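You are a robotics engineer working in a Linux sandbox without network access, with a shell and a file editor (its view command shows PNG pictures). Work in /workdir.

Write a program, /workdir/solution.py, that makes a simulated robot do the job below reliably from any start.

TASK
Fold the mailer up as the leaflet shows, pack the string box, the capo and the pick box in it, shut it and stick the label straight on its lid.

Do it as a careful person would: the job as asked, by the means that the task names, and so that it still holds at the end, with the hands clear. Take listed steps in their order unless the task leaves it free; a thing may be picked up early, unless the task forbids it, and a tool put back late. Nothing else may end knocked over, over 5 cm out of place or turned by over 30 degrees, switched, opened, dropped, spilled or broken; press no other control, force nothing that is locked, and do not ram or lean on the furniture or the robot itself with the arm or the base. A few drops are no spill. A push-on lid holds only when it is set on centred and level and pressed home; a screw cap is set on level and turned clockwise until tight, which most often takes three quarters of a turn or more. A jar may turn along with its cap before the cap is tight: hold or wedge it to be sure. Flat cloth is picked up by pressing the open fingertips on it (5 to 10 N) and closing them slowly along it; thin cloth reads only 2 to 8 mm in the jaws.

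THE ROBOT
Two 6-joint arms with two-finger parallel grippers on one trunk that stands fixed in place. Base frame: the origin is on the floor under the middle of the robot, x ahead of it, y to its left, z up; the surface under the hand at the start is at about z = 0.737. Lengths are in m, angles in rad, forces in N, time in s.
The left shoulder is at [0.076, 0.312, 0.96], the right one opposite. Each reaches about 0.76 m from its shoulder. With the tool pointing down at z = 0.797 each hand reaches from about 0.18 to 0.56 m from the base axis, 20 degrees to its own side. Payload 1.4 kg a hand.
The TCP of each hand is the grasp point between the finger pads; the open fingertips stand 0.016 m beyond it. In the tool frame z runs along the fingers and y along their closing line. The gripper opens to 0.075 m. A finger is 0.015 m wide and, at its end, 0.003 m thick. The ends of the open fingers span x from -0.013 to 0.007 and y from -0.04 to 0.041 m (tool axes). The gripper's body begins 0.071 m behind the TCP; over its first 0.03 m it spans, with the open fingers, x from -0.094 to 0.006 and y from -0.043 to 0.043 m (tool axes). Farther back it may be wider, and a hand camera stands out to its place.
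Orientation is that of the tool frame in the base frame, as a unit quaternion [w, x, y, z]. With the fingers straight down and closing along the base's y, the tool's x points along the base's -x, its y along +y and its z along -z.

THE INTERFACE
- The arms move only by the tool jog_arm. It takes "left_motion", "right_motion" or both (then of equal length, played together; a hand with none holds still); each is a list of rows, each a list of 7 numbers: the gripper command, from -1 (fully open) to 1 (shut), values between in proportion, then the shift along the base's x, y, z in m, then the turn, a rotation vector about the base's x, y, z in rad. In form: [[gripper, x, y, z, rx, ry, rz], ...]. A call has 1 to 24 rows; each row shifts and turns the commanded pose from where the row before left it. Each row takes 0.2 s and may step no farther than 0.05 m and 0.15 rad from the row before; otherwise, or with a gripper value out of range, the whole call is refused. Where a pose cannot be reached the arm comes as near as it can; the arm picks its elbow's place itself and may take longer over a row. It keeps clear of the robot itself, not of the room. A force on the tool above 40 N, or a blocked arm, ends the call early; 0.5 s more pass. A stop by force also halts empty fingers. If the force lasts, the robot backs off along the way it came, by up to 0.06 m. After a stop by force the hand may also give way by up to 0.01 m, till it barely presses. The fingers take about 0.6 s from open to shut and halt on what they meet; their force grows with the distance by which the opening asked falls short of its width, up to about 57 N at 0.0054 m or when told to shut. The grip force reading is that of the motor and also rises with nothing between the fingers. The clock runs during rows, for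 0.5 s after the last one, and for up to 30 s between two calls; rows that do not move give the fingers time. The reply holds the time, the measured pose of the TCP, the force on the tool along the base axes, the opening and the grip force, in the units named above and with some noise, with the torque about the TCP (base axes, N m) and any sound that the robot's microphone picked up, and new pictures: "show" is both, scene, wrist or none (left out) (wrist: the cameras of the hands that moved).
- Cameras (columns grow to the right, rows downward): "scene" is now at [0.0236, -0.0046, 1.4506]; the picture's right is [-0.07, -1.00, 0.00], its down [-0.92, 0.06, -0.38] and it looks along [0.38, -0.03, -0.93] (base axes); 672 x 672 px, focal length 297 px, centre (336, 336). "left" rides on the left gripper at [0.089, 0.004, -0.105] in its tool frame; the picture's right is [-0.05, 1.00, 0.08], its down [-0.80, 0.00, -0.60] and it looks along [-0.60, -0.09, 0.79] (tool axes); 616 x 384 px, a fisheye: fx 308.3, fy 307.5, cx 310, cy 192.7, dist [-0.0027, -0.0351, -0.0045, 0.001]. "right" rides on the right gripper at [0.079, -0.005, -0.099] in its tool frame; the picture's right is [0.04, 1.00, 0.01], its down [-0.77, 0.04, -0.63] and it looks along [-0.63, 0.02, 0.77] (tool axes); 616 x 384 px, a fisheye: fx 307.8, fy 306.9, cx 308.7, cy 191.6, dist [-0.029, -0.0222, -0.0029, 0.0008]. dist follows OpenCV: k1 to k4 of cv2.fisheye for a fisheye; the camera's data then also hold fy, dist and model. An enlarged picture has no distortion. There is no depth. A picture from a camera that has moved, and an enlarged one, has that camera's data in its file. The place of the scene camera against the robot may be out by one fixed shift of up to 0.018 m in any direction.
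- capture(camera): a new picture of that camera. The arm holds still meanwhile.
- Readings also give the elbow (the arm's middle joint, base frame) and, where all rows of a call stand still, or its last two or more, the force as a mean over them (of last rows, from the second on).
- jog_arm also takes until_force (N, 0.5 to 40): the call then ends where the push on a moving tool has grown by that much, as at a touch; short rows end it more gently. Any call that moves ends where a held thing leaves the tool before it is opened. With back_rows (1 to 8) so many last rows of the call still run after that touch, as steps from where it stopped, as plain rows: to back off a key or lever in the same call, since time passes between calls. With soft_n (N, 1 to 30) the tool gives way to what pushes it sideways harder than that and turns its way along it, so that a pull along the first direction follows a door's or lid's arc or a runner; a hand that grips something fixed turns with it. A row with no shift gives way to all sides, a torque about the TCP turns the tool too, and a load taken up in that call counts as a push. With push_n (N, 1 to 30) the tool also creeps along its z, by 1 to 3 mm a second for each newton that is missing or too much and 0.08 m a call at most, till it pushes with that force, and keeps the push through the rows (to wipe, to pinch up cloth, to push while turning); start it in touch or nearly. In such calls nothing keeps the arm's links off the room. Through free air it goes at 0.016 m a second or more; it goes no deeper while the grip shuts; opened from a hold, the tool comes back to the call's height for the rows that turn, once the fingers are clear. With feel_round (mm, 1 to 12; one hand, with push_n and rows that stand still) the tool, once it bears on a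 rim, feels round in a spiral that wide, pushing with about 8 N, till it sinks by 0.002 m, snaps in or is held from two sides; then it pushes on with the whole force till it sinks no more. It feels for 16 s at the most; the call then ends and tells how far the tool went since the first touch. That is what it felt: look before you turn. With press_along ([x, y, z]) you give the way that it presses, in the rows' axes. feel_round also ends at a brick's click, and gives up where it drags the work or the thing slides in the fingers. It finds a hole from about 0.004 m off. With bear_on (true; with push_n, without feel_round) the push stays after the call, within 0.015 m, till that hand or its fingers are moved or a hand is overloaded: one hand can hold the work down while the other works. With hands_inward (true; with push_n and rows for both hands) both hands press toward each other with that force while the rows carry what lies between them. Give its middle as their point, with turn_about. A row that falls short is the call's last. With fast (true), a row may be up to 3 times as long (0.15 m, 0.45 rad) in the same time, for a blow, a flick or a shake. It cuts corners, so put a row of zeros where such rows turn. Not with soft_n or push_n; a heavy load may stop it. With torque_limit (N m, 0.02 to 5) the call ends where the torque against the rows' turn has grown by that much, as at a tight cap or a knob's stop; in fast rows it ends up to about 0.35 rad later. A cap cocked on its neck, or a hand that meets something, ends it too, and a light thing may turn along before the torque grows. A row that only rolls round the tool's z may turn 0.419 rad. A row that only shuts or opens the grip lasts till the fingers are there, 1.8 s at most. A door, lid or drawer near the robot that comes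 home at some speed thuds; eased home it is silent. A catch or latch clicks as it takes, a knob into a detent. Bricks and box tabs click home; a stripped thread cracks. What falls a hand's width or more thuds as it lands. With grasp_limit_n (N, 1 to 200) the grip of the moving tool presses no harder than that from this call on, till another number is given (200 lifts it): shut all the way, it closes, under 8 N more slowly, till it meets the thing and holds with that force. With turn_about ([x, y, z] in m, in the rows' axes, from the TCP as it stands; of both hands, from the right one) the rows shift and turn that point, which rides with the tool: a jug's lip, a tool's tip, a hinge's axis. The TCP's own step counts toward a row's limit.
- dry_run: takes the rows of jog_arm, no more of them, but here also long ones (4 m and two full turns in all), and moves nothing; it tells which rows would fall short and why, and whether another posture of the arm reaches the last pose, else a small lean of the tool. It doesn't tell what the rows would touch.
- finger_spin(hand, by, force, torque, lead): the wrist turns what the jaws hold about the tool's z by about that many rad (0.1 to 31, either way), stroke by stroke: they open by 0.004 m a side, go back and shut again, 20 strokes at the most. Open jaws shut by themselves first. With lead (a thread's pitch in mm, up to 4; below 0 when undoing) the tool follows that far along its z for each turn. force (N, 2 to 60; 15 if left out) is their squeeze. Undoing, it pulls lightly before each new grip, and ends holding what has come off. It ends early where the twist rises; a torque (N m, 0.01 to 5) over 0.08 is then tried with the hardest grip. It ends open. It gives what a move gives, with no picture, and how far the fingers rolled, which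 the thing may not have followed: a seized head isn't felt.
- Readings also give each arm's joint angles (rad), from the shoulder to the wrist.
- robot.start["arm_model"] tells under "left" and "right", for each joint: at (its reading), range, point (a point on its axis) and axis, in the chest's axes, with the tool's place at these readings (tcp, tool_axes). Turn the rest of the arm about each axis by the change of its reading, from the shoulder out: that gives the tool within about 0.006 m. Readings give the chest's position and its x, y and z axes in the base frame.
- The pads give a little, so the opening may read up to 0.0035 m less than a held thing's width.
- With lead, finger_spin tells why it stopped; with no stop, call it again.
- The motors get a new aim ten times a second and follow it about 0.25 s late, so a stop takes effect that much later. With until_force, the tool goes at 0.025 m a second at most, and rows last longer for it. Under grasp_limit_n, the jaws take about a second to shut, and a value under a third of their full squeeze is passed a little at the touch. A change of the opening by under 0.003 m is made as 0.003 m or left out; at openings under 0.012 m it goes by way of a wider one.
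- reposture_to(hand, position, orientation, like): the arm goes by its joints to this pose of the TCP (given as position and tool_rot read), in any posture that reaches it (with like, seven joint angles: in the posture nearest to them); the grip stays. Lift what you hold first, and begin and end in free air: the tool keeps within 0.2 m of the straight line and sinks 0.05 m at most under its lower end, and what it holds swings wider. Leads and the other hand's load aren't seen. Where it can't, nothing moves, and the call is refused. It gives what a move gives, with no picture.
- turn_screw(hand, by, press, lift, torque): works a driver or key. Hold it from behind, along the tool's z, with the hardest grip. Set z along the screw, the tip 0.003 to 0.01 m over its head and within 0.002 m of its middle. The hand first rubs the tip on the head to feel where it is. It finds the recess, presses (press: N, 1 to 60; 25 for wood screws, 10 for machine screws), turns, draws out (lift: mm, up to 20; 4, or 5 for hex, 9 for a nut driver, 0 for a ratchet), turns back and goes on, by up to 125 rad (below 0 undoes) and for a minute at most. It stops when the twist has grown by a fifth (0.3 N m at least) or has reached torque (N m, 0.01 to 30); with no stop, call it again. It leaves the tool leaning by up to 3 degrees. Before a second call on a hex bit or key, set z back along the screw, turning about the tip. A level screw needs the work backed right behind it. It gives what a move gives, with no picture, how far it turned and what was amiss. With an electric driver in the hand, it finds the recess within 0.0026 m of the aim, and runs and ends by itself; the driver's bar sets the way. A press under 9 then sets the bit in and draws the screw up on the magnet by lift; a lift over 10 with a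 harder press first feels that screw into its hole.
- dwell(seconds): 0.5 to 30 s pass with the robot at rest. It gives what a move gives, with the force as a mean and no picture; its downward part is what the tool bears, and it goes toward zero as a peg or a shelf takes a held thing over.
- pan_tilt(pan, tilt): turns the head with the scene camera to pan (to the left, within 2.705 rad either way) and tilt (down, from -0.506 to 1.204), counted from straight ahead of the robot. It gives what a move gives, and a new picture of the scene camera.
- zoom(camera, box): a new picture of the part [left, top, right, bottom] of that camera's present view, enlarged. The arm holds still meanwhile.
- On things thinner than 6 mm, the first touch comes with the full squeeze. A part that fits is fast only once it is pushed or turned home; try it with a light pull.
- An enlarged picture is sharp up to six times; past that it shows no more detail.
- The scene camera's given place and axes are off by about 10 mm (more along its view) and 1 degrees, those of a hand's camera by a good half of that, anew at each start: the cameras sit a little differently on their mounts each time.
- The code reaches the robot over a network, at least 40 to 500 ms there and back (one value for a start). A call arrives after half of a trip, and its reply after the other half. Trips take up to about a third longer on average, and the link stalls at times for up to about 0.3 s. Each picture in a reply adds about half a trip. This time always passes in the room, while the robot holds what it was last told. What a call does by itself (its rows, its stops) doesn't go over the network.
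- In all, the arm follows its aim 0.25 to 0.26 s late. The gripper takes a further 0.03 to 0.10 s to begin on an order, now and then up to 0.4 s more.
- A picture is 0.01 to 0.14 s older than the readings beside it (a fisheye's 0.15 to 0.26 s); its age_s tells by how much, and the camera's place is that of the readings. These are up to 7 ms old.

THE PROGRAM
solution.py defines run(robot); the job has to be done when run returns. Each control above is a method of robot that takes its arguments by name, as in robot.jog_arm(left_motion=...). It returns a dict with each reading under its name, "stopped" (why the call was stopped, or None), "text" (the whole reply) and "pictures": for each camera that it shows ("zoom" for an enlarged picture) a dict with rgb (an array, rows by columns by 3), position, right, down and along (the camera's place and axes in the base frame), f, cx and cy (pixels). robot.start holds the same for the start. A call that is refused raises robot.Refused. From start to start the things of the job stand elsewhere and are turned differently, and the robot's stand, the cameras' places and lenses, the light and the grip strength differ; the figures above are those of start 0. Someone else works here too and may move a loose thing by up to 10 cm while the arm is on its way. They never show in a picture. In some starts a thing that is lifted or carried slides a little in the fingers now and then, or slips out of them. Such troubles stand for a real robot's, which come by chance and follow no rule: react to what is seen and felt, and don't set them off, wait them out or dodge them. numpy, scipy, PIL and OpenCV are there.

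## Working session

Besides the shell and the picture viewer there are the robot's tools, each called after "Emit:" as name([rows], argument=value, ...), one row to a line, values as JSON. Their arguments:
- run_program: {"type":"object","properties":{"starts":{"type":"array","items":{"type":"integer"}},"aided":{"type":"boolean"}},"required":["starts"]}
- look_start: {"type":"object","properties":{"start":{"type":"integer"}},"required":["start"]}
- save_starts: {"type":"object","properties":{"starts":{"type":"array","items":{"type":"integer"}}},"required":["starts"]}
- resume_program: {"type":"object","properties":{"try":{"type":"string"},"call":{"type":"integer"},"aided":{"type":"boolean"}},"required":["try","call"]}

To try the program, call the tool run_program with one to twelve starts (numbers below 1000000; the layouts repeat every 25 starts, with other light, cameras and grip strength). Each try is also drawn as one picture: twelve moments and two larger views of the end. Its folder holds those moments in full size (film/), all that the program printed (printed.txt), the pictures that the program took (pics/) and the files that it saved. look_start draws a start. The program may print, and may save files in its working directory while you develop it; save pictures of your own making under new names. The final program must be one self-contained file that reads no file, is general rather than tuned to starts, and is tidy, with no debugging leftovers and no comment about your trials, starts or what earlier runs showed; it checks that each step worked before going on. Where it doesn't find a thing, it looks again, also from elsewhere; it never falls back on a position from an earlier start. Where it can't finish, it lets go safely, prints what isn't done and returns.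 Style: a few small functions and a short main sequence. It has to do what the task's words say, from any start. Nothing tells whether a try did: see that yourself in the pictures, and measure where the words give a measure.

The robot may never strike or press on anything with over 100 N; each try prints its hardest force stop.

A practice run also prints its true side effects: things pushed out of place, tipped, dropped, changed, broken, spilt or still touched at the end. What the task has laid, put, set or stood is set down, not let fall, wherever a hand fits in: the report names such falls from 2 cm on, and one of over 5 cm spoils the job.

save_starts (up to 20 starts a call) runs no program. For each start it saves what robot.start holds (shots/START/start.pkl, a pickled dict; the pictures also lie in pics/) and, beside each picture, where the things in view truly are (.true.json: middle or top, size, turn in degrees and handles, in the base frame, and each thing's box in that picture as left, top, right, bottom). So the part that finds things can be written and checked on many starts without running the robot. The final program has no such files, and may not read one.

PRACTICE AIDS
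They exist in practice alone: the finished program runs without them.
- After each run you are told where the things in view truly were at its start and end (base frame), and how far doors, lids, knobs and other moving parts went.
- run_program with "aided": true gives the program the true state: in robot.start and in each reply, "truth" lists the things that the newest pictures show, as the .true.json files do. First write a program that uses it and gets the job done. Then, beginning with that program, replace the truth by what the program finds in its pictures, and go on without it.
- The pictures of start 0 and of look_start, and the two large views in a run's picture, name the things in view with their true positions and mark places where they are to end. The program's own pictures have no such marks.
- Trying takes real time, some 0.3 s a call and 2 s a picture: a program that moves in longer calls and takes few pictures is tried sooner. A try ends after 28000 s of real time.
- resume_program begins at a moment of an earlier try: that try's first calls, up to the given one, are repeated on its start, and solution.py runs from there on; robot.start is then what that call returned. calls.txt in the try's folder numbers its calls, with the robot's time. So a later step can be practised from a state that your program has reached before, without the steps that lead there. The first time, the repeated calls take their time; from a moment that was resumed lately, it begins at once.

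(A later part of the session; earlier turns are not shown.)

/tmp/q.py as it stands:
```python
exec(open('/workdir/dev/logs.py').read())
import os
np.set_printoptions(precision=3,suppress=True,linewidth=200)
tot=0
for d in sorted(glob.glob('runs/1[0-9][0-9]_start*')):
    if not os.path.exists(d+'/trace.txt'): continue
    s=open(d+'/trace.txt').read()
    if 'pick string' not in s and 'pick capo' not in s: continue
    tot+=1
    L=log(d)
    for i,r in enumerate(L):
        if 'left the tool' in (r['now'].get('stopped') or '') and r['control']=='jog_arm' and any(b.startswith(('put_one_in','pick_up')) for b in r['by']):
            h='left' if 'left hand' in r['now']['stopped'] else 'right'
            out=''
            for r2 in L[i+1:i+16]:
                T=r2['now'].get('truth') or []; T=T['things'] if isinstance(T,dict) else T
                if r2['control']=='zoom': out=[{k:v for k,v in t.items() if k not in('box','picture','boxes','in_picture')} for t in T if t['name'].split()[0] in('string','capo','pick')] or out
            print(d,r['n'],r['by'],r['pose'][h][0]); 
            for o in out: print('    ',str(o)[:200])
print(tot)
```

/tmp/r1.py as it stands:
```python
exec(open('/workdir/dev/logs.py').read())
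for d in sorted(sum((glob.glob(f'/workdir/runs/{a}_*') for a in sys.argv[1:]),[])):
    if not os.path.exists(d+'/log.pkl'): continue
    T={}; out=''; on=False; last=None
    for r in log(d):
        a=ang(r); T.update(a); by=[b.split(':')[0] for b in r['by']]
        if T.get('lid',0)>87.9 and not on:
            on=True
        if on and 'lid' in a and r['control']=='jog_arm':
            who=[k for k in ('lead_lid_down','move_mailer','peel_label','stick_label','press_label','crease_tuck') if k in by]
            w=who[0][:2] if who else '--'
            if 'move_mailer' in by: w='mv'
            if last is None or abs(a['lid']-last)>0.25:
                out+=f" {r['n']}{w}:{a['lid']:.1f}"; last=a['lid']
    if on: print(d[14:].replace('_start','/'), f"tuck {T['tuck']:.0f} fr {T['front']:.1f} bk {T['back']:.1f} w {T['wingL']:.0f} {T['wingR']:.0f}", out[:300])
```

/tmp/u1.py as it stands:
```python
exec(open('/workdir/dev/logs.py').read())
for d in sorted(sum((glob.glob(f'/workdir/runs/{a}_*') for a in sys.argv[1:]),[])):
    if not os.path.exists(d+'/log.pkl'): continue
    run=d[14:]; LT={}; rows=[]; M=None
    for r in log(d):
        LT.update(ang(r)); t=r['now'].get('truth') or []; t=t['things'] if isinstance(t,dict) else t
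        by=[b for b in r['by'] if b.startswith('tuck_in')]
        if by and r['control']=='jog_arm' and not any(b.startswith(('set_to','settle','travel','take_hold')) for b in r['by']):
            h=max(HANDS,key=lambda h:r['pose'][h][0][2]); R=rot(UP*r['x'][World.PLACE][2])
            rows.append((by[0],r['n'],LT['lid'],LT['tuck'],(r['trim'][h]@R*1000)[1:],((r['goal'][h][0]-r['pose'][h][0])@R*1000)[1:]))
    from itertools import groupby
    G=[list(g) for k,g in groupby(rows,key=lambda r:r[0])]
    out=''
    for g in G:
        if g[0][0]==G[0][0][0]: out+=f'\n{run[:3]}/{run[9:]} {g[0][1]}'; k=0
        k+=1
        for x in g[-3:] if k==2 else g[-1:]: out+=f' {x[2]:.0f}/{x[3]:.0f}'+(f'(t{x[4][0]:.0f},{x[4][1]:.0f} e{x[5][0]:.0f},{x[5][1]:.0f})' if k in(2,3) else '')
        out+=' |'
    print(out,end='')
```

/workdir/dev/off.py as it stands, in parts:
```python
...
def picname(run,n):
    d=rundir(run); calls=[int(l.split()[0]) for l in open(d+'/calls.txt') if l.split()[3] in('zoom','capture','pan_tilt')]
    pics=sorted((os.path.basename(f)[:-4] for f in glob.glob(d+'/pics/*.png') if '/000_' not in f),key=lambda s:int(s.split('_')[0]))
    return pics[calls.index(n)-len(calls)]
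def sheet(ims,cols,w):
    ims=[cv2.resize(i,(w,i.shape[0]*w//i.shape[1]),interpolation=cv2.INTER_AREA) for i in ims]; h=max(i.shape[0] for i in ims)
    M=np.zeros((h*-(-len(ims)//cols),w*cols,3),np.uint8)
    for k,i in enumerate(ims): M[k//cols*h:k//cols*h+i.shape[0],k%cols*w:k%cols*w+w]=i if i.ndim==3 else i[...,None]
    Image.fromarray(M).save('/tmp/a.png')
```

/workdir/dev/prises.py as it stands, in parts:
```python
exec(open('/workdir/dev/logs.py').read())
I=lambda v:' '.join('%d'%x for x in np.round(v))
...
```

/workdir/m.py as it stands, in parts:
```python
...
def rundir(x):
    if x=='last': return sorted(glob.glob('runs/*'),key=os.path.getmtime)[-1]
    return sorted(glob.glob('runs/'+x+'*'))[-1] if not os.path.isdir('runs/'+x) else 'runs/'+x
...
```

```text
truly, at the end (base frame, m): mailer middle [0.448, 0.018, 0.736], turned -75.0 degrees; mailer inside top [0.452, 0.019, 0.738], turned -75.0 degrees; pick box middle [0.428, 0.077, 0.747], turned -167.0 degrees; label middle [0.455, 0.003, 0.791], turned -76.0 degrees; empty can middle [0.114, -0.614, 0.955], turned -179.0 degrees; empty can middle [0.029, -0.616, 0.955], turned -179.0 degrees; label feeder middle [0.521, -0.248, 0.772], turned -91.0 degrees; spares tray middle [0.49, 0.372, 0.741], turned -84.0 degrees; mailer right front ear middle [0.439, -0.083, 0.763], turned to 89.5 degrees (shut 90.0, open 0.0); mailer right wall top middle [0.472, -0.074, 0.792], turned to 80.5 degrees (shut 90.0, open 0.0); mailer right outer wall middle [0.473, -0.077, 0.764], turned to 89.6 degrees (shut 90.0, open 0.0); mailer right inner wall middle [0.472, -0.071, 0.765], turned to 98.7 degrees (shut 90.0, open 0.0); mailer right lid wing middle [0.47, -0.067, 0.769], turned to 88.9 degrees (shut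 90.0, open 0.0)
truly, parts that move: mailer front wall turns from 90 (shut) to 0 (open) degrees: 0 at the start, 0 to 148.3 on the way, 89.3 at the end; mailer right front ear turns from 90 (shut) to 0 (open) degrees: -0 at the start, -34.7 to 167.3 on the way, 89.5 at the end; mailer right outer wall turns from 90 (shut) to 0 (open) degrees: 0 at the start, 0 to 90.6 on the way, 89.6 at the end; mailer left front ear turns from 90 (shut) to 0 (open) degrees: -0 at the start, -35.4 to 158.6 on the way, 89.5 at the end; mailer right wall top turns from 90 (shut) to 0 (open) degrees: 0 at the start, -0.3 to 157 on the way, 80.5 at the end; mailer back wall turns from 90 (shut) to 0 (open) degrees: -0 at the start, -0 to 158.6 on the way, 91.2 at the end; mailer left outer wall turns from 90 (shut) to 0 (open) degrees: 0 at the start, -2.4 to 90.5 on the way, 89.5 at the end; mailer right inner wall turns from 90 (shut) to 0 (open) degrees: 0 at the start, -2.9 to 107 on the way, 98.7 at the end

start 134: the program ran to its end; ended at 1530 s after 806 calls; force stops 1, the hardest at 40 N; side effects: none; picture: runs/131_start134/film.png
truly, at the start (base frame, m): mailer middle [0.474, 0.046, 0.737], turned -94.0 degrees; string box middle [0.505, 0.445, 0.75], turned -99.0 degrees; mailer inside top [0.478, 0.046, 0.738], turned -94.0 degrees; capo middle [0.584, 0.437, 0.751], turned -96.0 degrees; pick box middle [0.653, 0.41, 0.75], turned 91.0 degrees; label middle [0.565, -0.272, 0.81], turned -91.0 degrees; mailer front wall middle [0.385, 0.052, 0.737], turned to 0.0 degrees (shut 90.0, open 0.0); mailer right front ear middle [0.378, -0.07, 0.737], turned to -0.0 degrees (shut 90.0, open 0.0); mailer right outer wall middle [0.465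, -0.08, 0.737], turned to 0.0 degrees (shut 90.0, open 0.0); mailer left front ear middle [0.394, 0.174, 0.737], turned to -0.0 degrees (shut 90.0, open 0.0); mailer right wall top middle [0.463, -0.11, 0.737], turned to 0.0 degrees (shut 90.0, open 0.0); mailer right inner wall middle [0.461, -0.141, 0.737], turned to 0.0 degrees (shut 90.0, open 0.0); mailer left inner wall middle [0.486, 0.233, 0.737], turned to 0.0 degrees (shut 90.0, open 0.0); mailer left wall top middle [0.484, 0.203, 0.737], turned to 0.0 degrees (shut 90.0, open 0.0); mailer left outer wall middle [0.482, 0.172, 0.737], turned to 0.0 degrees (shut 90.0, open 0.0); mailer right back ear middle [0.553, -0.082, 0.737], turned to 0.0 degrees (shut 90.0, open 0.0)
truly, at the end (base frame, m): mailer middle [0.409, 0.0, 0.737], turned -74.0 degrees; pick box middle [0.384, 0.048, 0.748], turned 17.0 degrees; label middle [0.417, -0.014, 0.791], turned -73.0 degrees; empty can middle [0.176, -0.604, 0.957], turned 179.0 degrees; empty can middle [0.091, -0.602, 0.957], turned 179.0 degrees; mailer right front ear middle [0.403, -0.101, 0.763], turned to 89.5 degrees (shut 90.0, open 0.0); mailer right wall top middle [0.436, -0.091, 0.792], turned to 82.5 degrees (shut 90.0, open 0.0); mailer right outer wall middle [0.437, -0.094, 0.764], turned to 89.5 degrees (shut 90.0, open 0.0); mailer right inner wall middle [0.435, -0.087, 0.765], turned to 96.7 degrees (shut 90.0, open 0.0); mailer right lid wing middle [0.433, -0.084, 0.769], turned to 88.9 degrees (shut 90.0, open 0.0); label feeder middle [0.603, -0.273, 0.773], turned -91.0 degrees; chess clock middle [0.298, 0.823, 0.749], turned 163.0 degrees; mailer front wall middle [0.35, -0.017, 0.764], turned to 89.4 degrees (shut 90.0, open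 0.0); mailer tuck flap middle [0.353, -0.016, 0.763], turned to 88.4 degrees (shut 90.0, open 0.0); spares tray middle [0.584, 0.437, 0.741], turned -96.0 degrees
truly, parts that move: mailer front wall turns from 90 (shut) to 0 (open) degrees: 0 at the start, 0 to 157.9 on the way, 89.4 at the end; mailer right front ear turns from 90 (shut) to 0 (open) degrees: -0 at the start, -69 to 167.2 on the way, 89.5 at the end; mailer right outer wall turns from 90 (shut) to 0 (open) degrees: 0 at the start, 0 to 90.6 on the way, 89.5 at the end; mailer left front ear turns from 90 (shut) to 0 (open) degrees: -0 at the start, -69 to 166.6 on the way, 89.6 at the end; mailer right wall top turns from 90 (shut) to 0 (open) degrees: 0 at the start, -0.2 to 149.2 on the way, 82.5 at the end; mailer right inner wall turns from 90 (shut) to 0 (open) degrees: 0 at the start, 0 to 106.9 on the way, 96.7 at the end; mailer left inner wall turns from 90 (shut) to 0 (open) degrees: 0 at the start, -5.3 to 111 on the way, 89.2 at the end; mailer left wall top turns from 90 (shut) to 0 (open) degrees: 0 at the start, 0 to 157.5 on the way, 90.1 at the end

start 135: the program ran to its end; ended at 1191 s after 527 calls; force stops 0; side effects: none; picture: runs/131_start135/film.png
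truly, at the start (base frame, m): mailer middle [0.411, -0.073, 0.749], turned -59.0 degrees; string box middle [0.472, 0.297, 0.762], turned -101.0 degrees; mailer inside top [0.414, -0.071, 0.75], turned -59.0 degrees; capo middle [0.55, 0.286, 0.763], turned -98.0 degrees; pick box middle [0.623, 0.269, 0.763], turned 81.0 degrees; label middle [0.434, -0.404, 0.822], turned -96.0 degrees; black player clock key middle [0.281, 0.679, 0.795], slid to -0.0 (shut 0.0, open 0.003); label feeder middle [0.472, -0.408, 0.785], turned -96.0 degrees; clock reset key middle [0.227, 0.694, 0.792], slid to -0.0 (shut 0.0, open 0.003); white player clock key middle [0.172, 0.709, 0.795], slid to -0.0 (shut 0.0, open 0.003); chess clock middle [0.227, 0.694, 0.761], turned 165.0 degrees; mailer right front ear middle [0.399, -0.223, 0.749], turned to -0.0 degrees (shut 90.0, open 0.0); mailer right inner wall middle [0.508, -0.234, 0.749], turned to 0.0 degrees (shut 90.0, open 0.0); sandwich press switch middle [0.492, -0.783, 0.935], turned to -7.0 degrees (shut -7.0, open 7.0); mailer right wall top middle [0.492, -0.208, 0.749], turned to 0.0 degrees (shut 90.0, open 0.0); mailer front wall middle [0.335, -0.119, 0.749], turned to 0.0 degrees (shut 90.0, open 0.0)
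truly, at the end (base frame, m): mailer middle [0.453, -0.038, 0.749], turned -93.0 degrees; string box middle [0.454, -0.09, 0.76], turned 176.0 degrees; mailer inside top [0.457, -0.038, 0.75], turned -93.0 degrees; capo middle [0.494, 0.131, 0.769], turned 133.0 degrees; pick box middle [0.623, 0.269, 0.763], turned 81.0 degrees; label middle [0.434, -0.404, 0.822], turned -96.0 degrees; label feeder middle [0.472, -0.408, 0.785], turned -96.0 degrees; mailer right wall top middle [0.448, -0.133, 0.804], turned to 80.9 degrees (shut 90.0, open 0.0); mailer right lid wing middle [0.51, -0.148, 0.866], turned to 0.0 degrees (shut 90.0, open 0.0); mailer right outer wall middle [0.448, -0.136, 0.777], turned to 89.6 degrees (shut 90.0, open 0.0); mailer right inner wall middle [0.448, -0.129, 0.778], turned to 98.2 degrees (shut 90.0, open 0.0); black player clock key middle [0.281, 0.679, 0.795], slid to -0.0 (shut 0.0, open 0.003); spares tray middle [0.55, 0.286, 0.753], turned -98.0 degrees; clock reset key middle [0.227, 0.694, 0.792], slid to -0.0 (shut 0.0, open 0.003); chess clock middle [0.227, 0.694, 0.761], turned 165.0 degrees; white player clock key middle [0.172, 0.709, 0.795], slid to -0.0 (shut 0.0, open 0.003)
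truly, parts that move: black player clock key slides from 0 (shut) to 3 (open) mm: -0 at the start, -0 to -0 on the way, -0 at the end; clock reset key slides from 0 (shut) to 3 (open) mm: -0 at the start, -0 to -0 on the way, -0 at the end; white player clock key slides from 0 (shut) to 3 (open) mm: -0 at the start, -0 to -0 on the way, -0 at the end; mailer right front ear turns from 90 (shut) to 0 (open) degrees: -0 at the start, -69.5 to 168.3 on the way, 89.5 at the end; mailer right inner wall turns from 90 (shut) to 0 (open) degrees: 0 at the start, -2.1 to 107.3 on the way, 98.2 at the end; sandwich press switch turns from -7 (shut) to 7 (open) degrees: -7 at the start, -7 to -7 on the way, -7 at the end; mailer right wall top turns from 90 (shut) to 0 (open) degrees: 0 at the start, -0.3 to 156.7 on the way, 80.9 at the end; mailer front wall turns from 90 (shut) to 0 (open) degrees: 0 at the start, 0 to 158.2 on the way, 89 at the end

start 137: the program ran to its end; ended at 1893 s after 781 calls; force stops 1, the hardest at 40 N; side effects: none; picture: runs/131_start137/film.png
truly, at the start (base frame, m): mailer middle [0.392, 0.035, 0.734], turned -69.0 degrees; string box middle [0.298, 0.412, 0.747], turned -89.0 degrees; mailer inside top [0.396, 0.037, 0.735], turned -69.0 degrees; capo middle [0.389, 0.419, 0.748], turned -86.0 degrees; pick box middle [0.475, 0.437, 0.747], turned 68.0 degrees; label middle [0.481, -0.265, 0.807], turned -85.0 degrees; mailer left inner wall middle [0.326, 0.211, 0.734], turned to 0.0 degrees (shut 90.0, open 0.0); mailer left wall top middle [0.337, 0.182, 0.734], turned to 0.0 degrees (shut 90.0, open 0.0); label feeder middle [0.518, -0.262, 0.77], turned -85.0 degrees; mailer left outer wall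 middle [0.348, 0.153, 0.734], turned to 0.0 degrees (shut 90.0, open 0.0); mailer left front ear middle [0.267, 0.119, 0.734], turned to -0.0 degrees (shut 90.0, open 0.0); spares tray middle [0.389, 0.419, 0.737], turned -86.0 degrees; mailer left back ear middle [0.431, 0.18, 0.734], turned to 0.0 degrees (shut 90.0, open 0.0); sandwich press switch middle [0.622, -0.66, 0.92], turned to -7.0 degrees (shut -7.0, open 7.0); mailer left lid wing middle [0.521, 0.198, 0.734], turned to 0.0 degrees (shut 90.0, open 0.0); mailer right inner wall middle [0.458, -0.14, 0.734], turned to 0.0 degrees (shut 90.0, open 0.0)
truly, at the end (base frame, m): mailer middle [0.43, -0.003, 0.734], turned -74.0 degrees; label middle [0.435, -0.017, 0.788], turned -74.0 degrees; spares tray middle [0.389, 0.419, 0.737], turned -86.0 degrees; empty can middle [0.144, -0.669, 0.949], turned -173.0 degrees; label feeder middle [0.518, -0.262, 0.77], turned -85.0 degrees; mailer right front ear middle [0.422, -0.103, 0.76], turned to 89.8 degrees (shut 90.0, open 0.0); mailer right wall top middle [0.456, -0.094, 0.789], turned to 81.3 degrees (shut 90.0, open 0.0); mailer right outer wall middle [0.457, -0.098, 0.761], turned to 89.6 degrees (shut 90.0, open 0.0); chess clock middle [0.017, 0.766, 0.746], turned -169.0 degrees; mailer right inner wall middle [0.455, -0.091, 0.763], turned to 97.8 degrees (shut 90.0, open 0.0); mailer right lid wing middle [0.453, -0.087, 0.766], turned to 88.9 degrees (shut 90.0, open 0.0); mailer front wall middle [0.37, -0.019, 0.761], turned to 89.3 degrees (shut 90.0, open 0.0); mailer tuck flap middle [0.373, -0.019, 0.76], turned to 88.5 degrees (shut 90.0, open 0.0); sandwich press switch middle [0.622, -0.66, 0.92], turned to -7.0 degrees (shut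 -7.0, open 7.0)
truly, parts that move: mailer left inner wall turns from 90 (shut) to 0 (open) degrees: 0 at the start, -1.9 to 107.5 on the way, 85.8 at the end; mailer left wall top turns from 90 (shut) to 0 (open) degrees: 0 at the start, 0 to 156.2 on the way, 93.5 at the end; mailer left outer wall turns from 90 (shut) to 0 (open) degrees: 0 at the start, -2.7 to 90.5 on the way, 89.5 at the end; mailer left front ear turns from 90 (shut) to 0 (open) degrees: -0 at the start, -69.6 to 159 on the way, 89.6 at the end; mailer left back ear turns from 90 (shut) to 0 (open) degrees: 0 at the start, -72.4 to 168.2 on the way, 89.6 at the end; sandwich press switch turns from -7 (shut) to 7 (open) degrees: -7 at the start, -7 to -7 on the way, -7 at the end; mailer left lid wing turns from 90 (shut) to 0 (open) degrees: 0 at the start, 0 to 146.1 on the way, 88.9 at the end; mailer right inner wall turns from 90 (shut) to 0 (open) degrees: 0 at the start, -5.9 to 106 on the way, 97.8 at the end

start 138: the program ran to its end; ended at 1595 s after 736 calls; force stops 0; side effects: none; picture: runs/131_start138/film.png
truly, at the start (base frame, m): mailer middle [0.399, 0.083, 0.751], turned -89.0 degrees; string box middle [0.335, 0.376, 0.764], turned -79.0 degrees; mailer inside top [0.403, 0.083, 0.753], turned -89.0 degrees; capo middle [0.419, 0.398, 0.765], turned -76.0 degrees; pick box middle [0.491, 0.401, 0.765], turned -145.0 degrees; label middle [0.572, -0.274, 0.825], turned -74.0 degrees; mailer right front ear middle [0.313, -0.04, 0.751], turned to -0.0 degrees (shut 90.0, open 0.0); mailer front wall middle [0.31, 0.082, 0.751], turned to 0.0 degrees (shut 90.0, open 0.0); mailer right outer wall middle [0.4, -0.043, 0.751], turned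 to 0.0 degrees (shut 90.0, open 0.0); mailer right wall top middle [0.401, -0.074, 0.751], turned to 0.0 degrees (shut 90.0, open 0.0); mailer left inner wall middle [0.397, 0.27, 0.751], turned to 0.0 degrees (shut 90.0, open 0.0); mailer right inner wall middle [0.401, -0.104, 0.751], turned to 0.0 degrees (shut 90.0, open 0.0); mailer left wall top middle [0.398, 0.24, 0.751], turned to 0.0 degrees (shut 90.0, open 0.0); mailer left front ear middle [0.31, 0.204, 0.751], turned to -0.0 degrees (shut 90.0, open 0.0); spares tray middle [0.419, 0.398, 0.755], turned -76.0 degrees; mailer left outer wall middle [0.398, 0.209, 0.751], turned to 0.0 degrees (shut 90.0, open 0.0)
truly, at the end (base frame, m): mailer middle [0.41, 0.018, 0.751], turned -74.0 degrees; pick box middle [0.402, 0.074, 0.763], turned -163.0 degrees; label middle [0.42, 0.008, 0.806], turned -73.0 degrees; empty can middle [0.287, -0.679, 0.967], turned -166.0 degrees; empty can middle [0.205, -0.701, 0.967], turned -166.0 degrees; spares tray middle [0.419, 0.398, 0.755], turned -76.0 degrees; chess clock middle [0.029, 0.721, 0.764], turned -126.0 degrees; mailer left wall top middle [0.383, 0.11, 0.806], turned to 91.3 degrees (shut 90.0, open 0.0)
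truly, parts that move: mailer right front ear turns from 90 (shut) to 0 (open) degrees: -0 at the start, -68.9 to 166.9 on the way, 89.7 at the end; mailer front wall turns from 90 (shut) to 0 (open) degrees: 0 at the start, 0 to 158.1 on the way, 89.3 at the end; mailer right outer wall turns from 90 (shut) to 0 (open) degrees: 0 at the start, 0 to 90.5 on the way, 89.6 at the end; mailer right wall top turns from 90 (shut) to 0 (open) degrees: 0 at the start, -0.3 to 153.9 on the way, 82 at the end; mailer left inner wall turns from 90 (shut) to 0 (open) degrees: 0 at the start, -1.6 to 111.2 on the way, 88 at the end; mailer right inner wall turns from 90 (shut) to 0 (open) degrees: 0 at the start, -0.5 to 106.7 on the way, 97.2 at the end; mailer left wall top turns from 90 (shut) to 0 (open) degrees: 0 at the start, 0 to 153.5 on the way, 91.3 at the end; mailer left front ear turns from 90 (shut) to 0 (open) degrees: -0 at the start, -68.9 to 169.8 on the way, 89.8 at the end

start 139: the program ran to its end; ended at 1867 s after 946 calls; force stops 1, the hardest at 40 N; side effects: none; picture: runs/131_start139/film.png
truly, at the start (base frame, m): mailer middle [0.393, 0.112, 0.737], turned -103.0 degrees; string box middle [0.386, 0.468, 0.751], turned -85.0 degrees; mailer inside top [0.397, 0.111, 0.739], turned -103.0 degrees; capo middle [0.468, 0.479, 0.752], turned -82.0 degrees; pick box middle [0.541, 0.51, 0.751], turned 87.0 degrees; label middle [0.551, -0.199, 0.811], turned -84.0 degrees; mailer right front ear middle [0.28, 0.012, 0.737], turned to -0.0 degrees (shut 90.0, open 0.0); mailer right outer wall middle [0.365, -0.011, 0.737], turned to 0.0 degrees (shut 90.0, open 0.0); mailer right wall top middle [0.358, -0.041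, 0.737], turned to 0.0 degrees (shut 90.0, open 0.0); mailer right inner wall middle [0.351, -0.071, 0.737], turned to 0.0 degrees (shut 90.0, open 0.0); mailer front wall middle [0.306, 0.132, 0.737], turned to 0.0 degrees (shut 90.0, open 0.0); spares tray middle [0.468, 0.479, 0.741], turned -82.0 degrees; mailer right back ear middle [0.451, -0.026, 0.737], turned to 0.0 degrees (shut 90.0, open 0.0); mailer left inner wall middle [0.434, 0.295, 0.737], turned to 0.0 degrees (shut 90.0, open 0.0); mailer left front ear middle [0.334, 0.25, 0.737], turned to -0.0 degrees (shut 90.0, open 0.0); mailer left wall top middle [0.427, 0.265, 0.737], turned to 0.0 degrees (shut 90.0, open 0.0)
truly, at the end (base frame, m): mailer middle [0.412, 0.062, 0.737], turned -76.0 degrees; mailer inside top [0.416, 0.063, 0.739], turned -76.0 degrees; label middle [0.428, 0.047, 0.792], turned -76.0 degrees; empty can middle [0.197, -0.571, 0.95], turned -174.0 degrees; empty can middle [0.113, -0.58, 0.95], turned -174.0 degrees; spares tray middle [0.468, 0.479, 0.741], turned -82.0 degrees; label feeder middle [0.59, -0.195, 0.773], turned -84.0 degrees; mailer right front ear middle [0.402, -0.039, 0.764], turned to 89.5 degrees (shut 90.0, open 0.0); mailer right wall top middle [0.436, -0.03, 0.793], turned to 82.7 degrees (shut 90.0, open 0.0); mailer left wall top middle [0.389, 0.154, 0.792], turned to 93.7 degrees (shut 90.0, open 0.0); mailer right outer wall middle [0.437, -0.034, 0.765], turned to 89.5 degrees (shut 90.0, open 0.0); mailer left front ear middle [0.355, 0.146, 0.764], turned to 89.5 degrees (shut 90.0, open 0.0); mailer left outer wall middle [0.388, 0.157, 0.765], turned to 89.5 degrees (shut 90.0, open 0.0); mailer right inner wall middle [0.435,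 -0.027, 0.766], turned to 96.5 degrees (shut 90.0, open 0.0); mailer right lid wing middle [0.433, -0.023, 0.77], turned to 88.9 degrees (shut 90.0, open 0.0); mailer left inner wall middle [0.389, 0.151, 0.765], turned to 86.5 degrees (shut 90.0, open 0.0)
truly, parts that move: mailer right front ear turns from 90 (shut) to 0 (open) degrees: -0 at the start, -22.7 to 169.5 on the way, 89.5 at the end; mailer right outer wall turns from 90 (shut) to 0 (open) degrees: 0 at the start, 0 to 90.5 on the way, 89.5 at the end; mailer right wall top turns from 90 (shut) to 0 (open) degrees: 0 at the start, -0.3 to 156.7 on the way, 82.7 at the end; mailer right inner wall turns from 90 (shut) to 0 (open) degrees: 0 at the start, -2.6 to 105.6 on the way, 96.5 at the end; mailer front wall turns from 90 (shut) to 0 (open) degrees: 0 at the start, 0 to 144.3 on the way, 89.3 at the end; mailer right back ear turns from 90 (shut) to 0 (open) degrees: 0 at the start, -30.1 to 171 on the way, 89.6 at the end; mailer left inner wall turns from 90 (shut) to 0 (open) degrees: 0 at the start, -4.8 to 112.2 on the way, 86.5 at the end; mailer left front ear turns from 90 (shut) to 0 (open) degrees: -0 at the start, -22.8 to 166.4 on the way, 89.5 at the end
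```

```bash
cd /workdir; python3 dev/sum.py 131 | cut -c1-230; python3 /tmp/u1.py 131 | sed 's/([^)]*)//g'; echo; python3 /tmp/r1.py 131 | cut -c1-150; sed -i "s#runs/1\[0-9\]\[0-9\]_start#runs/131_start#" /tmp/q.py; python3 /tmp/q.py | cut -c1-170; ./tr 131_start135 470 | tail -22 | cut -c1-150
```

```text
== 131_start125 ok t=1661 real 2971 cpu 277 MB 340 | moves 9 | squaring mailer up×2 packing×5
    477 cost48; 549 packing: a finger comes down on something; 603 packing: it is not seen where it was; 736 slip
== 131_start126 ok t=1668 real 3102 cpu 348 MB 340 | moves 12 | squaring mailer up×2 packing×4
    597 slip; 603 packing: fingers are empty; 760 slip
== 131_start128 ok t=1839 real 3286 cpu 323 MB 377 | moves 14 | squaring mailer up×2 packing×3
    552 slip
== 131_start130 ok t=1729 real 3057 cpu 285 MB 404 | moves 12 | squaring mailer up×2 left front ear in×2 packing×3
    475 STOP; 485 cost48; 545 slip; 751 slip
== 131_start131 ok t=1456 real 2554 cpu 222 MB 332 | moves 7 | squaring mailer up×2 packing×4
    446 STOP; 538 packing: a finger comes down on something; 580 slip; 584 packing: fingers are empty; 702 slip
== 131_start132 ok t=1611 real 2970 cpu 302 MB 323 | moves 11 | squaring mailer up×2 right side×3 packing×3
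    429 STOP; 483 right side : fingers close on nothing; 712 slip
== 131_start134 ok t=1508 real 2793 cpu 250 MB 327 | moves 10 | squaring mailer up×3 packing×3 sticking label on×2
    443 STOP; 517 innerR=99~1,topR=80~3; 712 slip; 753 sticking label on: it is not seen where it was
== 131_start135 FAILED packing the string box, the capo and the pick box: Trouble('the capo is not to  | moves 2 | packing×2
    489 slip; 495 packing: fingers are empty
== 131_start136 ok t=1472 real 2677 cpu 266 MB 311 | moves 7 | squaring mailer up×2 packing×4
    478 packing: a finger comes down on something; 660 slip; 679 wingL=89~70; 717 STOP
== 131_start137 ok t=1869 real 3543 cpu 471 MB 308 | moves 8 | squaring mailer up×2 left front ear in×2 packing×4
    445 STOP; 455 cost49; 584 packing: fingers are empty; 702 slip
== 131_start138 ok t=1571 real 2851 cpu 241 MB 311 | moves 6 | squaring mailer up×2 packing×4
    517 packing: fingers are empty; 654 slip
== 131_start139 ok t=1845 real 3375 cpu 344 MB 347 | moves 15 | back×4 front×4 squaring mailer up×3 packing×3 right wing×2
    201 STOP; 201 front : an arm was held up on its way; 255 STOP; 255 back : an arm was held up on its way; 599 cost47; 657 slip; 864 slip; 883 wingL=88~67

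131/125 716 3/50 | 29/76 34/93 35/121 | 28/125 | 42/143 | 90/90 | 90/89 |
131/126 738 1/44 | 30/77 38/96 39/116 | 35/119 | 45/139 | 91/89 | 91/89 |
131/128 723 -1/46 | 35/99 36/98 47/102 | 65/107 | 70/103 | 92/88 | 92/88 |
131/130 731 2/48 | 26/79 32/98 33/114 | 31/118 | 45/139 | 91/89 | 91/89 |
131/131 683 0/46 | 28/87 33/108 31/122 | 25/126 | 42/142 | 91/89 | 91/89 |
131/132 694 -0/47 | 24/90 28/108 24/126 | 19/133 | 46/136 | 91/89 | 91/89 |
131/134 692 1/46 | 26/88 31/104 33/122 | 27/125 | 47/138 | 91/89 | 91/89 |
131/136 641 0/45 | 32/92 34/111 29/122 | 25/129 | 46/139 | 91/89 | 91/89 |
131/137 683 0/47 | 25/87 29/104 23/125 | 21/133 | 47/137 | 91/89 | 91/89 |
131/138 636 1/47 | 26/82 30/98 28/120 | 23/129 | 44/140 | 91/88 | 91/89 |
131/139 843 2/45 | 33/80 37/103 34/117 | 30/121 | 43/141 | 91/89 | 91/89 |
131/125 tuck 88 fr 89.3 bk 91.2 w 89 89  747--:88.0 748--:88.6 749--:89.0 750--:89.4 752--:89.8 753--:90.2 791st:90.5 795st:90.8
131/126 tuck 89 fr 89.2 bk 91.2 w 88 89  771--:88.8 772--:90.8
131/128 tuck 88 fr 89.7 bk 90.7 w 89 89  754--:88.9 755--:91.5
131/130 tuck 88 fr 89.3 bk 91.1 w 89 89  762--:88.9 763--:90.8 822--:91.1
131/131 tuck 88 fr 89.3 bk 91.1 w 88 89  716--:89.1 717--:90.9
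131/132 tuck 88 fr 89.3 bk 91.2 w 89 89  723--:90.8 770st:90.2 771st:90.9
131/134 tuck 88 fr 89.4 bk 91.0 w 89 89  724--:88.5 725--:90.9 795--:91.2
131/136 tuck 89 fr 89.2 bk 91.2 w 89 89  671--:90.8
131/137 tuck 88 fr 89.3 bk 91.2 w 89 89  713--:88.8 714--:90.8 773--:91.1
131/138 tuck 88 fr 89.3 bk 91.2 w 89 89  665--:89.5 666--:90.8 715st:91.1
131/139 tuck 88 fr 89.3 bk 91.1 w 88 89  875--:89.6 876--:90.9 903pe:90.6 918st:91.0
runs/131_start126 597 ['put_one_in:1985', 'travel:961'] [0.504 0.286 0.96 ]
     {'name': 'string box', 'centre': [0.449, -0.061, 0.751], 'size': [0.092, 0.045, 0.02], 'yaw': 171.0, 'tilt': 0, 'foot_top_z': [0.742, 0.761]}
     {'name': 'capo', 'centre': [0.549, 0.316, 0.749], 'size': [0.068, 0.039, 0.022], 'yaw': -137.0, 'tilt': 0, 'foot_top_z': [0.738, 0.76]}
     {'name': 'pick box', 'centre': [0.627, 0.438, 0.753], 'size': [0.056, 0.039, 0.019], 'yaw': -5.0, 'tilt': 0, 'foot_top_z': [0.743, 0.762]}
runs/131_start131 580 ['put_one_in:1985', 'travel:961'] [ 0.43  -0.002  0.831]
     {'name': 'string box', 'centre': [0.432, -0.054, 0.755], 'size': [0.085, 0.042, 0.019], 'yaw': -176.0, 'tilt': 0, 'foot_top_z': [0.746, 0.765]}
     {'name': 'capo', 'centre': [0.411, 0.01, 0.757], 'size': [0.067, 0.038, 0.023], 'yaw': -173.0, 'tilt': 0, 'foot_top_z': [0.746, 0.769]}
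     {'name': 'pick box', 'centre': [0.702, 0.229, 0.758], 'size': [0.053, 0.037, 0.021], 'yaw': 150.0, 'tilt': 0, 'foot_top_z': [0.748, 0.769]}
runs/131_start135 489 ['put_one_in:1985', 'travel:961'] [0.438 0.163 1.027]
     {'name': 'string box', 'centre': [0.454, -0.09, 0.76], 'size': [0.087, 0.043, 0.02], 'yaw': 176.0, 'tilt': 0, 'foot_top_z': [0.75, 0.77]}
     {'name': 'capo', 'centre': [0.494, 0.131, 0.769], 'size': [0.075, 0.043, 0.022], 'yaw': 133.0, 'tilt': 90, 'foot_top_z': [0.747, 0.79]}
     {'name': 'pick box', 'centre': [0.623, 0.269, 0.763], 'size': [0.056, 0.039, 0.021], 'yaw': 81.0, 'tilt': 0, 'foot_top_z': [0.752, 0.773]}
12
472 done F3/2 
475 slot True [52. 4. 11.] yaw 89 tilt 0
477 - packing 1
477 pick capo l off 0 gap 69 [-327 77 11] t35@-5 c@-5
489 ! stopped in row 12 (left hand): the held thing left the tool; the commanded pose is now the ['heard: thud']
495 packing: the fingers are empty
497 done F3/1 
526 END FAILED packing the string box, the capo and the pick box: Trouble('the capo is not to be seen') t=1164 real 2217 cpu 272 MB 281
```

```bash
cd /workdir && grep -n "zoom" runs/131_start135/calls.txt | awk '$1>498{print $1}' | head -3 | tr '\n' ' '; cat > /tmp/v2.py <<'E'
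exec(open('/workdir/dev/logs.py').read())
ims=[]
for a in sys.argv[1:]:
    run,n=a.split(':'); f=glob.glob(f'{rundir(run)}/pics/{picname(run,int(n))}*.png')[0]
    im=cv2.imread(f); im=cv2.resize(im,(im.shape[1]*480//im.shape[0],480),interpolation=cv2.INTER_AREA); cv2.putText(im,a,(5,20),0,.6,(0,255,255),1); ims.append(im)
cv2.imwrite('/tmp/a.png',np.hstack(ims))
E
awk '$1>=584 && $1<=596 && ($4=="zoom"||$4=="capture"){printf "%s ",$1}' runs/131_start131/calls.txt;  awk '$1>=497 && $1<=506 && ($4=="zoom"||$4=="capture"){printf "%s ",$1}' runs/131_start135/calls.txt; python3 /tmp/v2.py 131_start135:505 131_start131:590
for a in "125 540 549" "131 530 538" "136 470 478" "137 572 584" "138 505 517"; do set -- $a; ./tr 131_start$1 $(($2-12)) $3 | grep pick | cut -c1-100; python3 dev/lg.py 131_start$1 $2 $3 l | grep -v settle | tail -5 | cut -c1-120; done
```

```text
4:4 5:5 7:7 590 591 592 595 501 502 503 504 505 542 pick string box l off 0 gap 66 [-331 -60 11] t35@-176 c@-176
540      box[1 1 2 -0 t0] 
543 travel  l[-331 -59 85] e[0 -1 1] F[-1 0 0] g66  
546 pick_up  l[-328 -58 31] e[0 -1 2] F[1 1 0] g66  
549 pick_up  l[-328 -58 29] e[0 -2 -18] F[-2 0 10] g66  
529 pick string box l off 0 gap 67 [-205 151 11] t35@-18 c@-18
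530 travel  l[-206 149 86] e[0 2 0] F[-1 -4 0] g68  box[1 -1 1 1 t0] 
533 pick_up  l[-210 152 40] e[1 1 -7] F[-1 -2 0] g68  
538 pick_up  l[-209 155 24] e[0 -2 -13] F[2 1 4] g68  
471 pick string box l off 0 gap 68 [-334 -24 11] t35@-6 c@-6
470      box[-1 1 1 -0 t0] 
472 travel  l[-332 -25 87] e[-2 1 -1] F[0 0 0] g69  
475 pick_up  l[-334 -23 33] e[-4 -1 0] F[0 0 0] g69  
478 pick_up  l[-340 -18 28] e[2 -7 -17] F[1 -3 5] g68  
575 pick pick box l off 0 gap 60 [-357 -26 11] t35@-14 c@-14
576 travel  l[-355 -27 87] e[-3 2 -1] F[0 1 0] g62  
579 pick_up  l[-362 -25 34] e[0 -2 -1] F[0 1 0] g62  
582 pick_up  l[-363 -26 14] e[1 -1 -3] F[0 0 1] g62  
583 pick_up  l[-362 -26 12] e[0 0 -1] F[0 0 -1] g0  
584 pick_up  l[-362 -27 92] e[0 1 4] F[0 1 -2] g0  
509 pick capo l off 0 gap 66 [-356 -16 11] t35@-165 c@-165
510 travel  l[-357 -19 89] e[1 4 -3] F[1 0 0] g65  
513 pick_up  l[-356 -17 38] e[3 1 -5] F[1 0 1] g65  
515 pick_up  l[-354 -15 10] e[1 0 1] F[-1 -1 0] g65  
516 pick_up  l[-352 -16 10] e[-2 0 1] F[0 1 1] g0  
517 pick_up  l[-351 -15 91] e[-2 0 5] F[-1 -1 0] g0  
```

View /tmp/a.png

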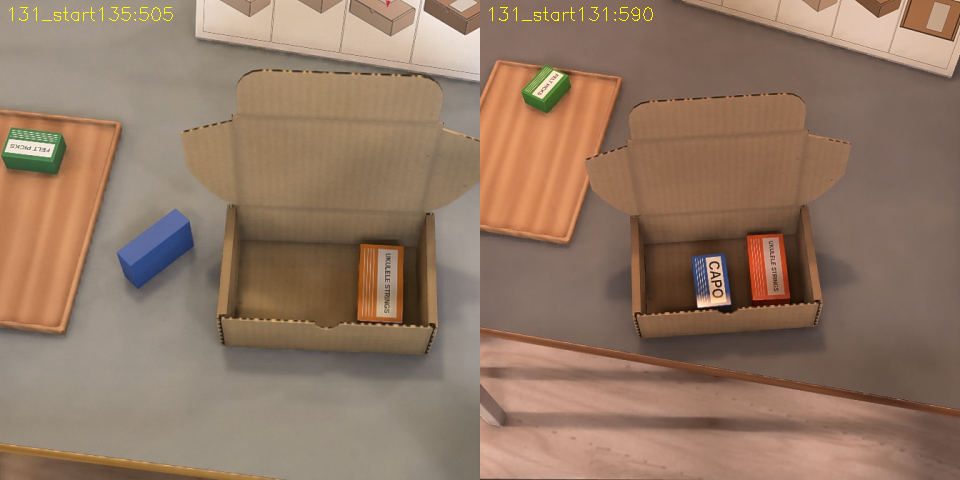

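```bash
cd /workdir && diff -rq src old/src_131; sed -n '153,163p;203,240p' dev/dbg.py | cut -c1-260
```

```text
        mark(rig); print('-',what,n,'t=%.0f'%rig.now['t']); step(n)
    return old(rig,what,st,*a)
@wrap(None,'locate')
def _(old,rig,name,near):
    if MOCK(rig) and not hasattr(rig,'offline'): rig.park(); return rig.obstacles[name]
    b=old(rig,name,near); t=TRUTH.get(name)
    if t:
        e=(b.middle-t['centre'])*1000; dy=(np.degrees(np.arctan2(b.axes[1,0],b.axes[0,0]))-t['yaw']-90*(name=='label')+90)%180-90
        if np.linalg.norm(e)>4 or abs(dy)>2.5 or t['tilt']>2: print('  locate',name,'err',e,'%.1f'%dy,'tilt',t['tilt'])
    return b
_pose,_gap,_heard=Rig.pose,Rig.gap,Rig.heard
def _(old,rig,hand,*a):
    try: old(rig,hand,*a)
    except Trouble:
        show(rig,hand); rig.view(hand); tell(rig,' nopinch',False); raise
@wrap(None,'label_lid')
def _(old,rig):
    def rep():
        if MOCK(rig): return
        v=rig.close_view(rig.at(0,0),.16); b=find_label(v,rig.at(0,0,LID_TOP)-UP*LABEL_HEIGHT,.13); t=TRUTH.get('label'); m=TRUTH.get('mailer')
        print('  label seen',b and (rig.local(b.middle),np.degrees(np.arcsin(b.axes[:,0]@rig.way(1,0))).round(1)),'true',t and ((A(t['centre'])-m['centre'])@rot(UP*rad(m['yaw']))*1000,round(t['yaw']-m['yaw'],1)))
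    old(rig); rep()
def lidstate(rig,tag=''):
    a=angles(); print('   ',tag,' '.join(f'{k}={a[k]:.0f}' for k in('front','back','lid','tuck','wingL','wingR') if k in a),box_error(rig))
def watching(*names):
    def _w(self,hand,drift):
        a=angles(); show(self,hand,' '.join(f'{k}={a[k]:.0f}' for k in names if k in a))
    Rig.watch=_w
@wrap(None,'better_place')
def _(old,rig,plan,wish,least):
    c=COST[0]; g=old(rig,plan,wish,least)
    if g is not None: print('  here %.0f'%c,'-> goal (%.2f %.2f %.0f)'%(*g[:2],np.degrees(g[2])),'dislike %.0f'%place_dislikes(rig,wish)[np.abs(PLACES-g).sum(1).argmin()])
    return g
@wrap(Rig,'call')
def _(old,self,control,**k):
    r=old(self,control,**k)
    if not MOCK(self):
        fs=[f.name+':%d'%f.lineno for f in traceback.extract_stack() if f.name not in('new','_','st','call','move','push','<lambda>')]
        with open('log.pkl','ab') as f: pickle.dump(dict(n=self.n,control=control,by=fs[-2:],now={k:v for k,v in r.items() if k!='pictures'},goal={h:tuple(g) for h,g in self.goal.items()},trim=dict(self.trim),pose={h:self.world.true_pose(h,self.joints(h),*read
    return r
@wrap(None,'shows_in_slot')
def _(old,rig,name,view):
    if MOCK(rig): return np.abs(rig.local(rig.obstacles[name].middle)[:2]).max()<70
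    r=old(rig,name,view); t=TRUTH.get(name); m=TRUTH.get('mailer')
    if t and m:
        l=(A(t['centre'])-m['centre'])@rot(UP*rad(m['yaw']))*1000
        if r or np.abs(l[:2]).max()<100: print('  slot',r,l.round(),'yaw %.0f'%((t['yaw']-m['yaw'])%180),'tilt',t['tilt'])
    return r
@wrap(None,'pick_up')
```

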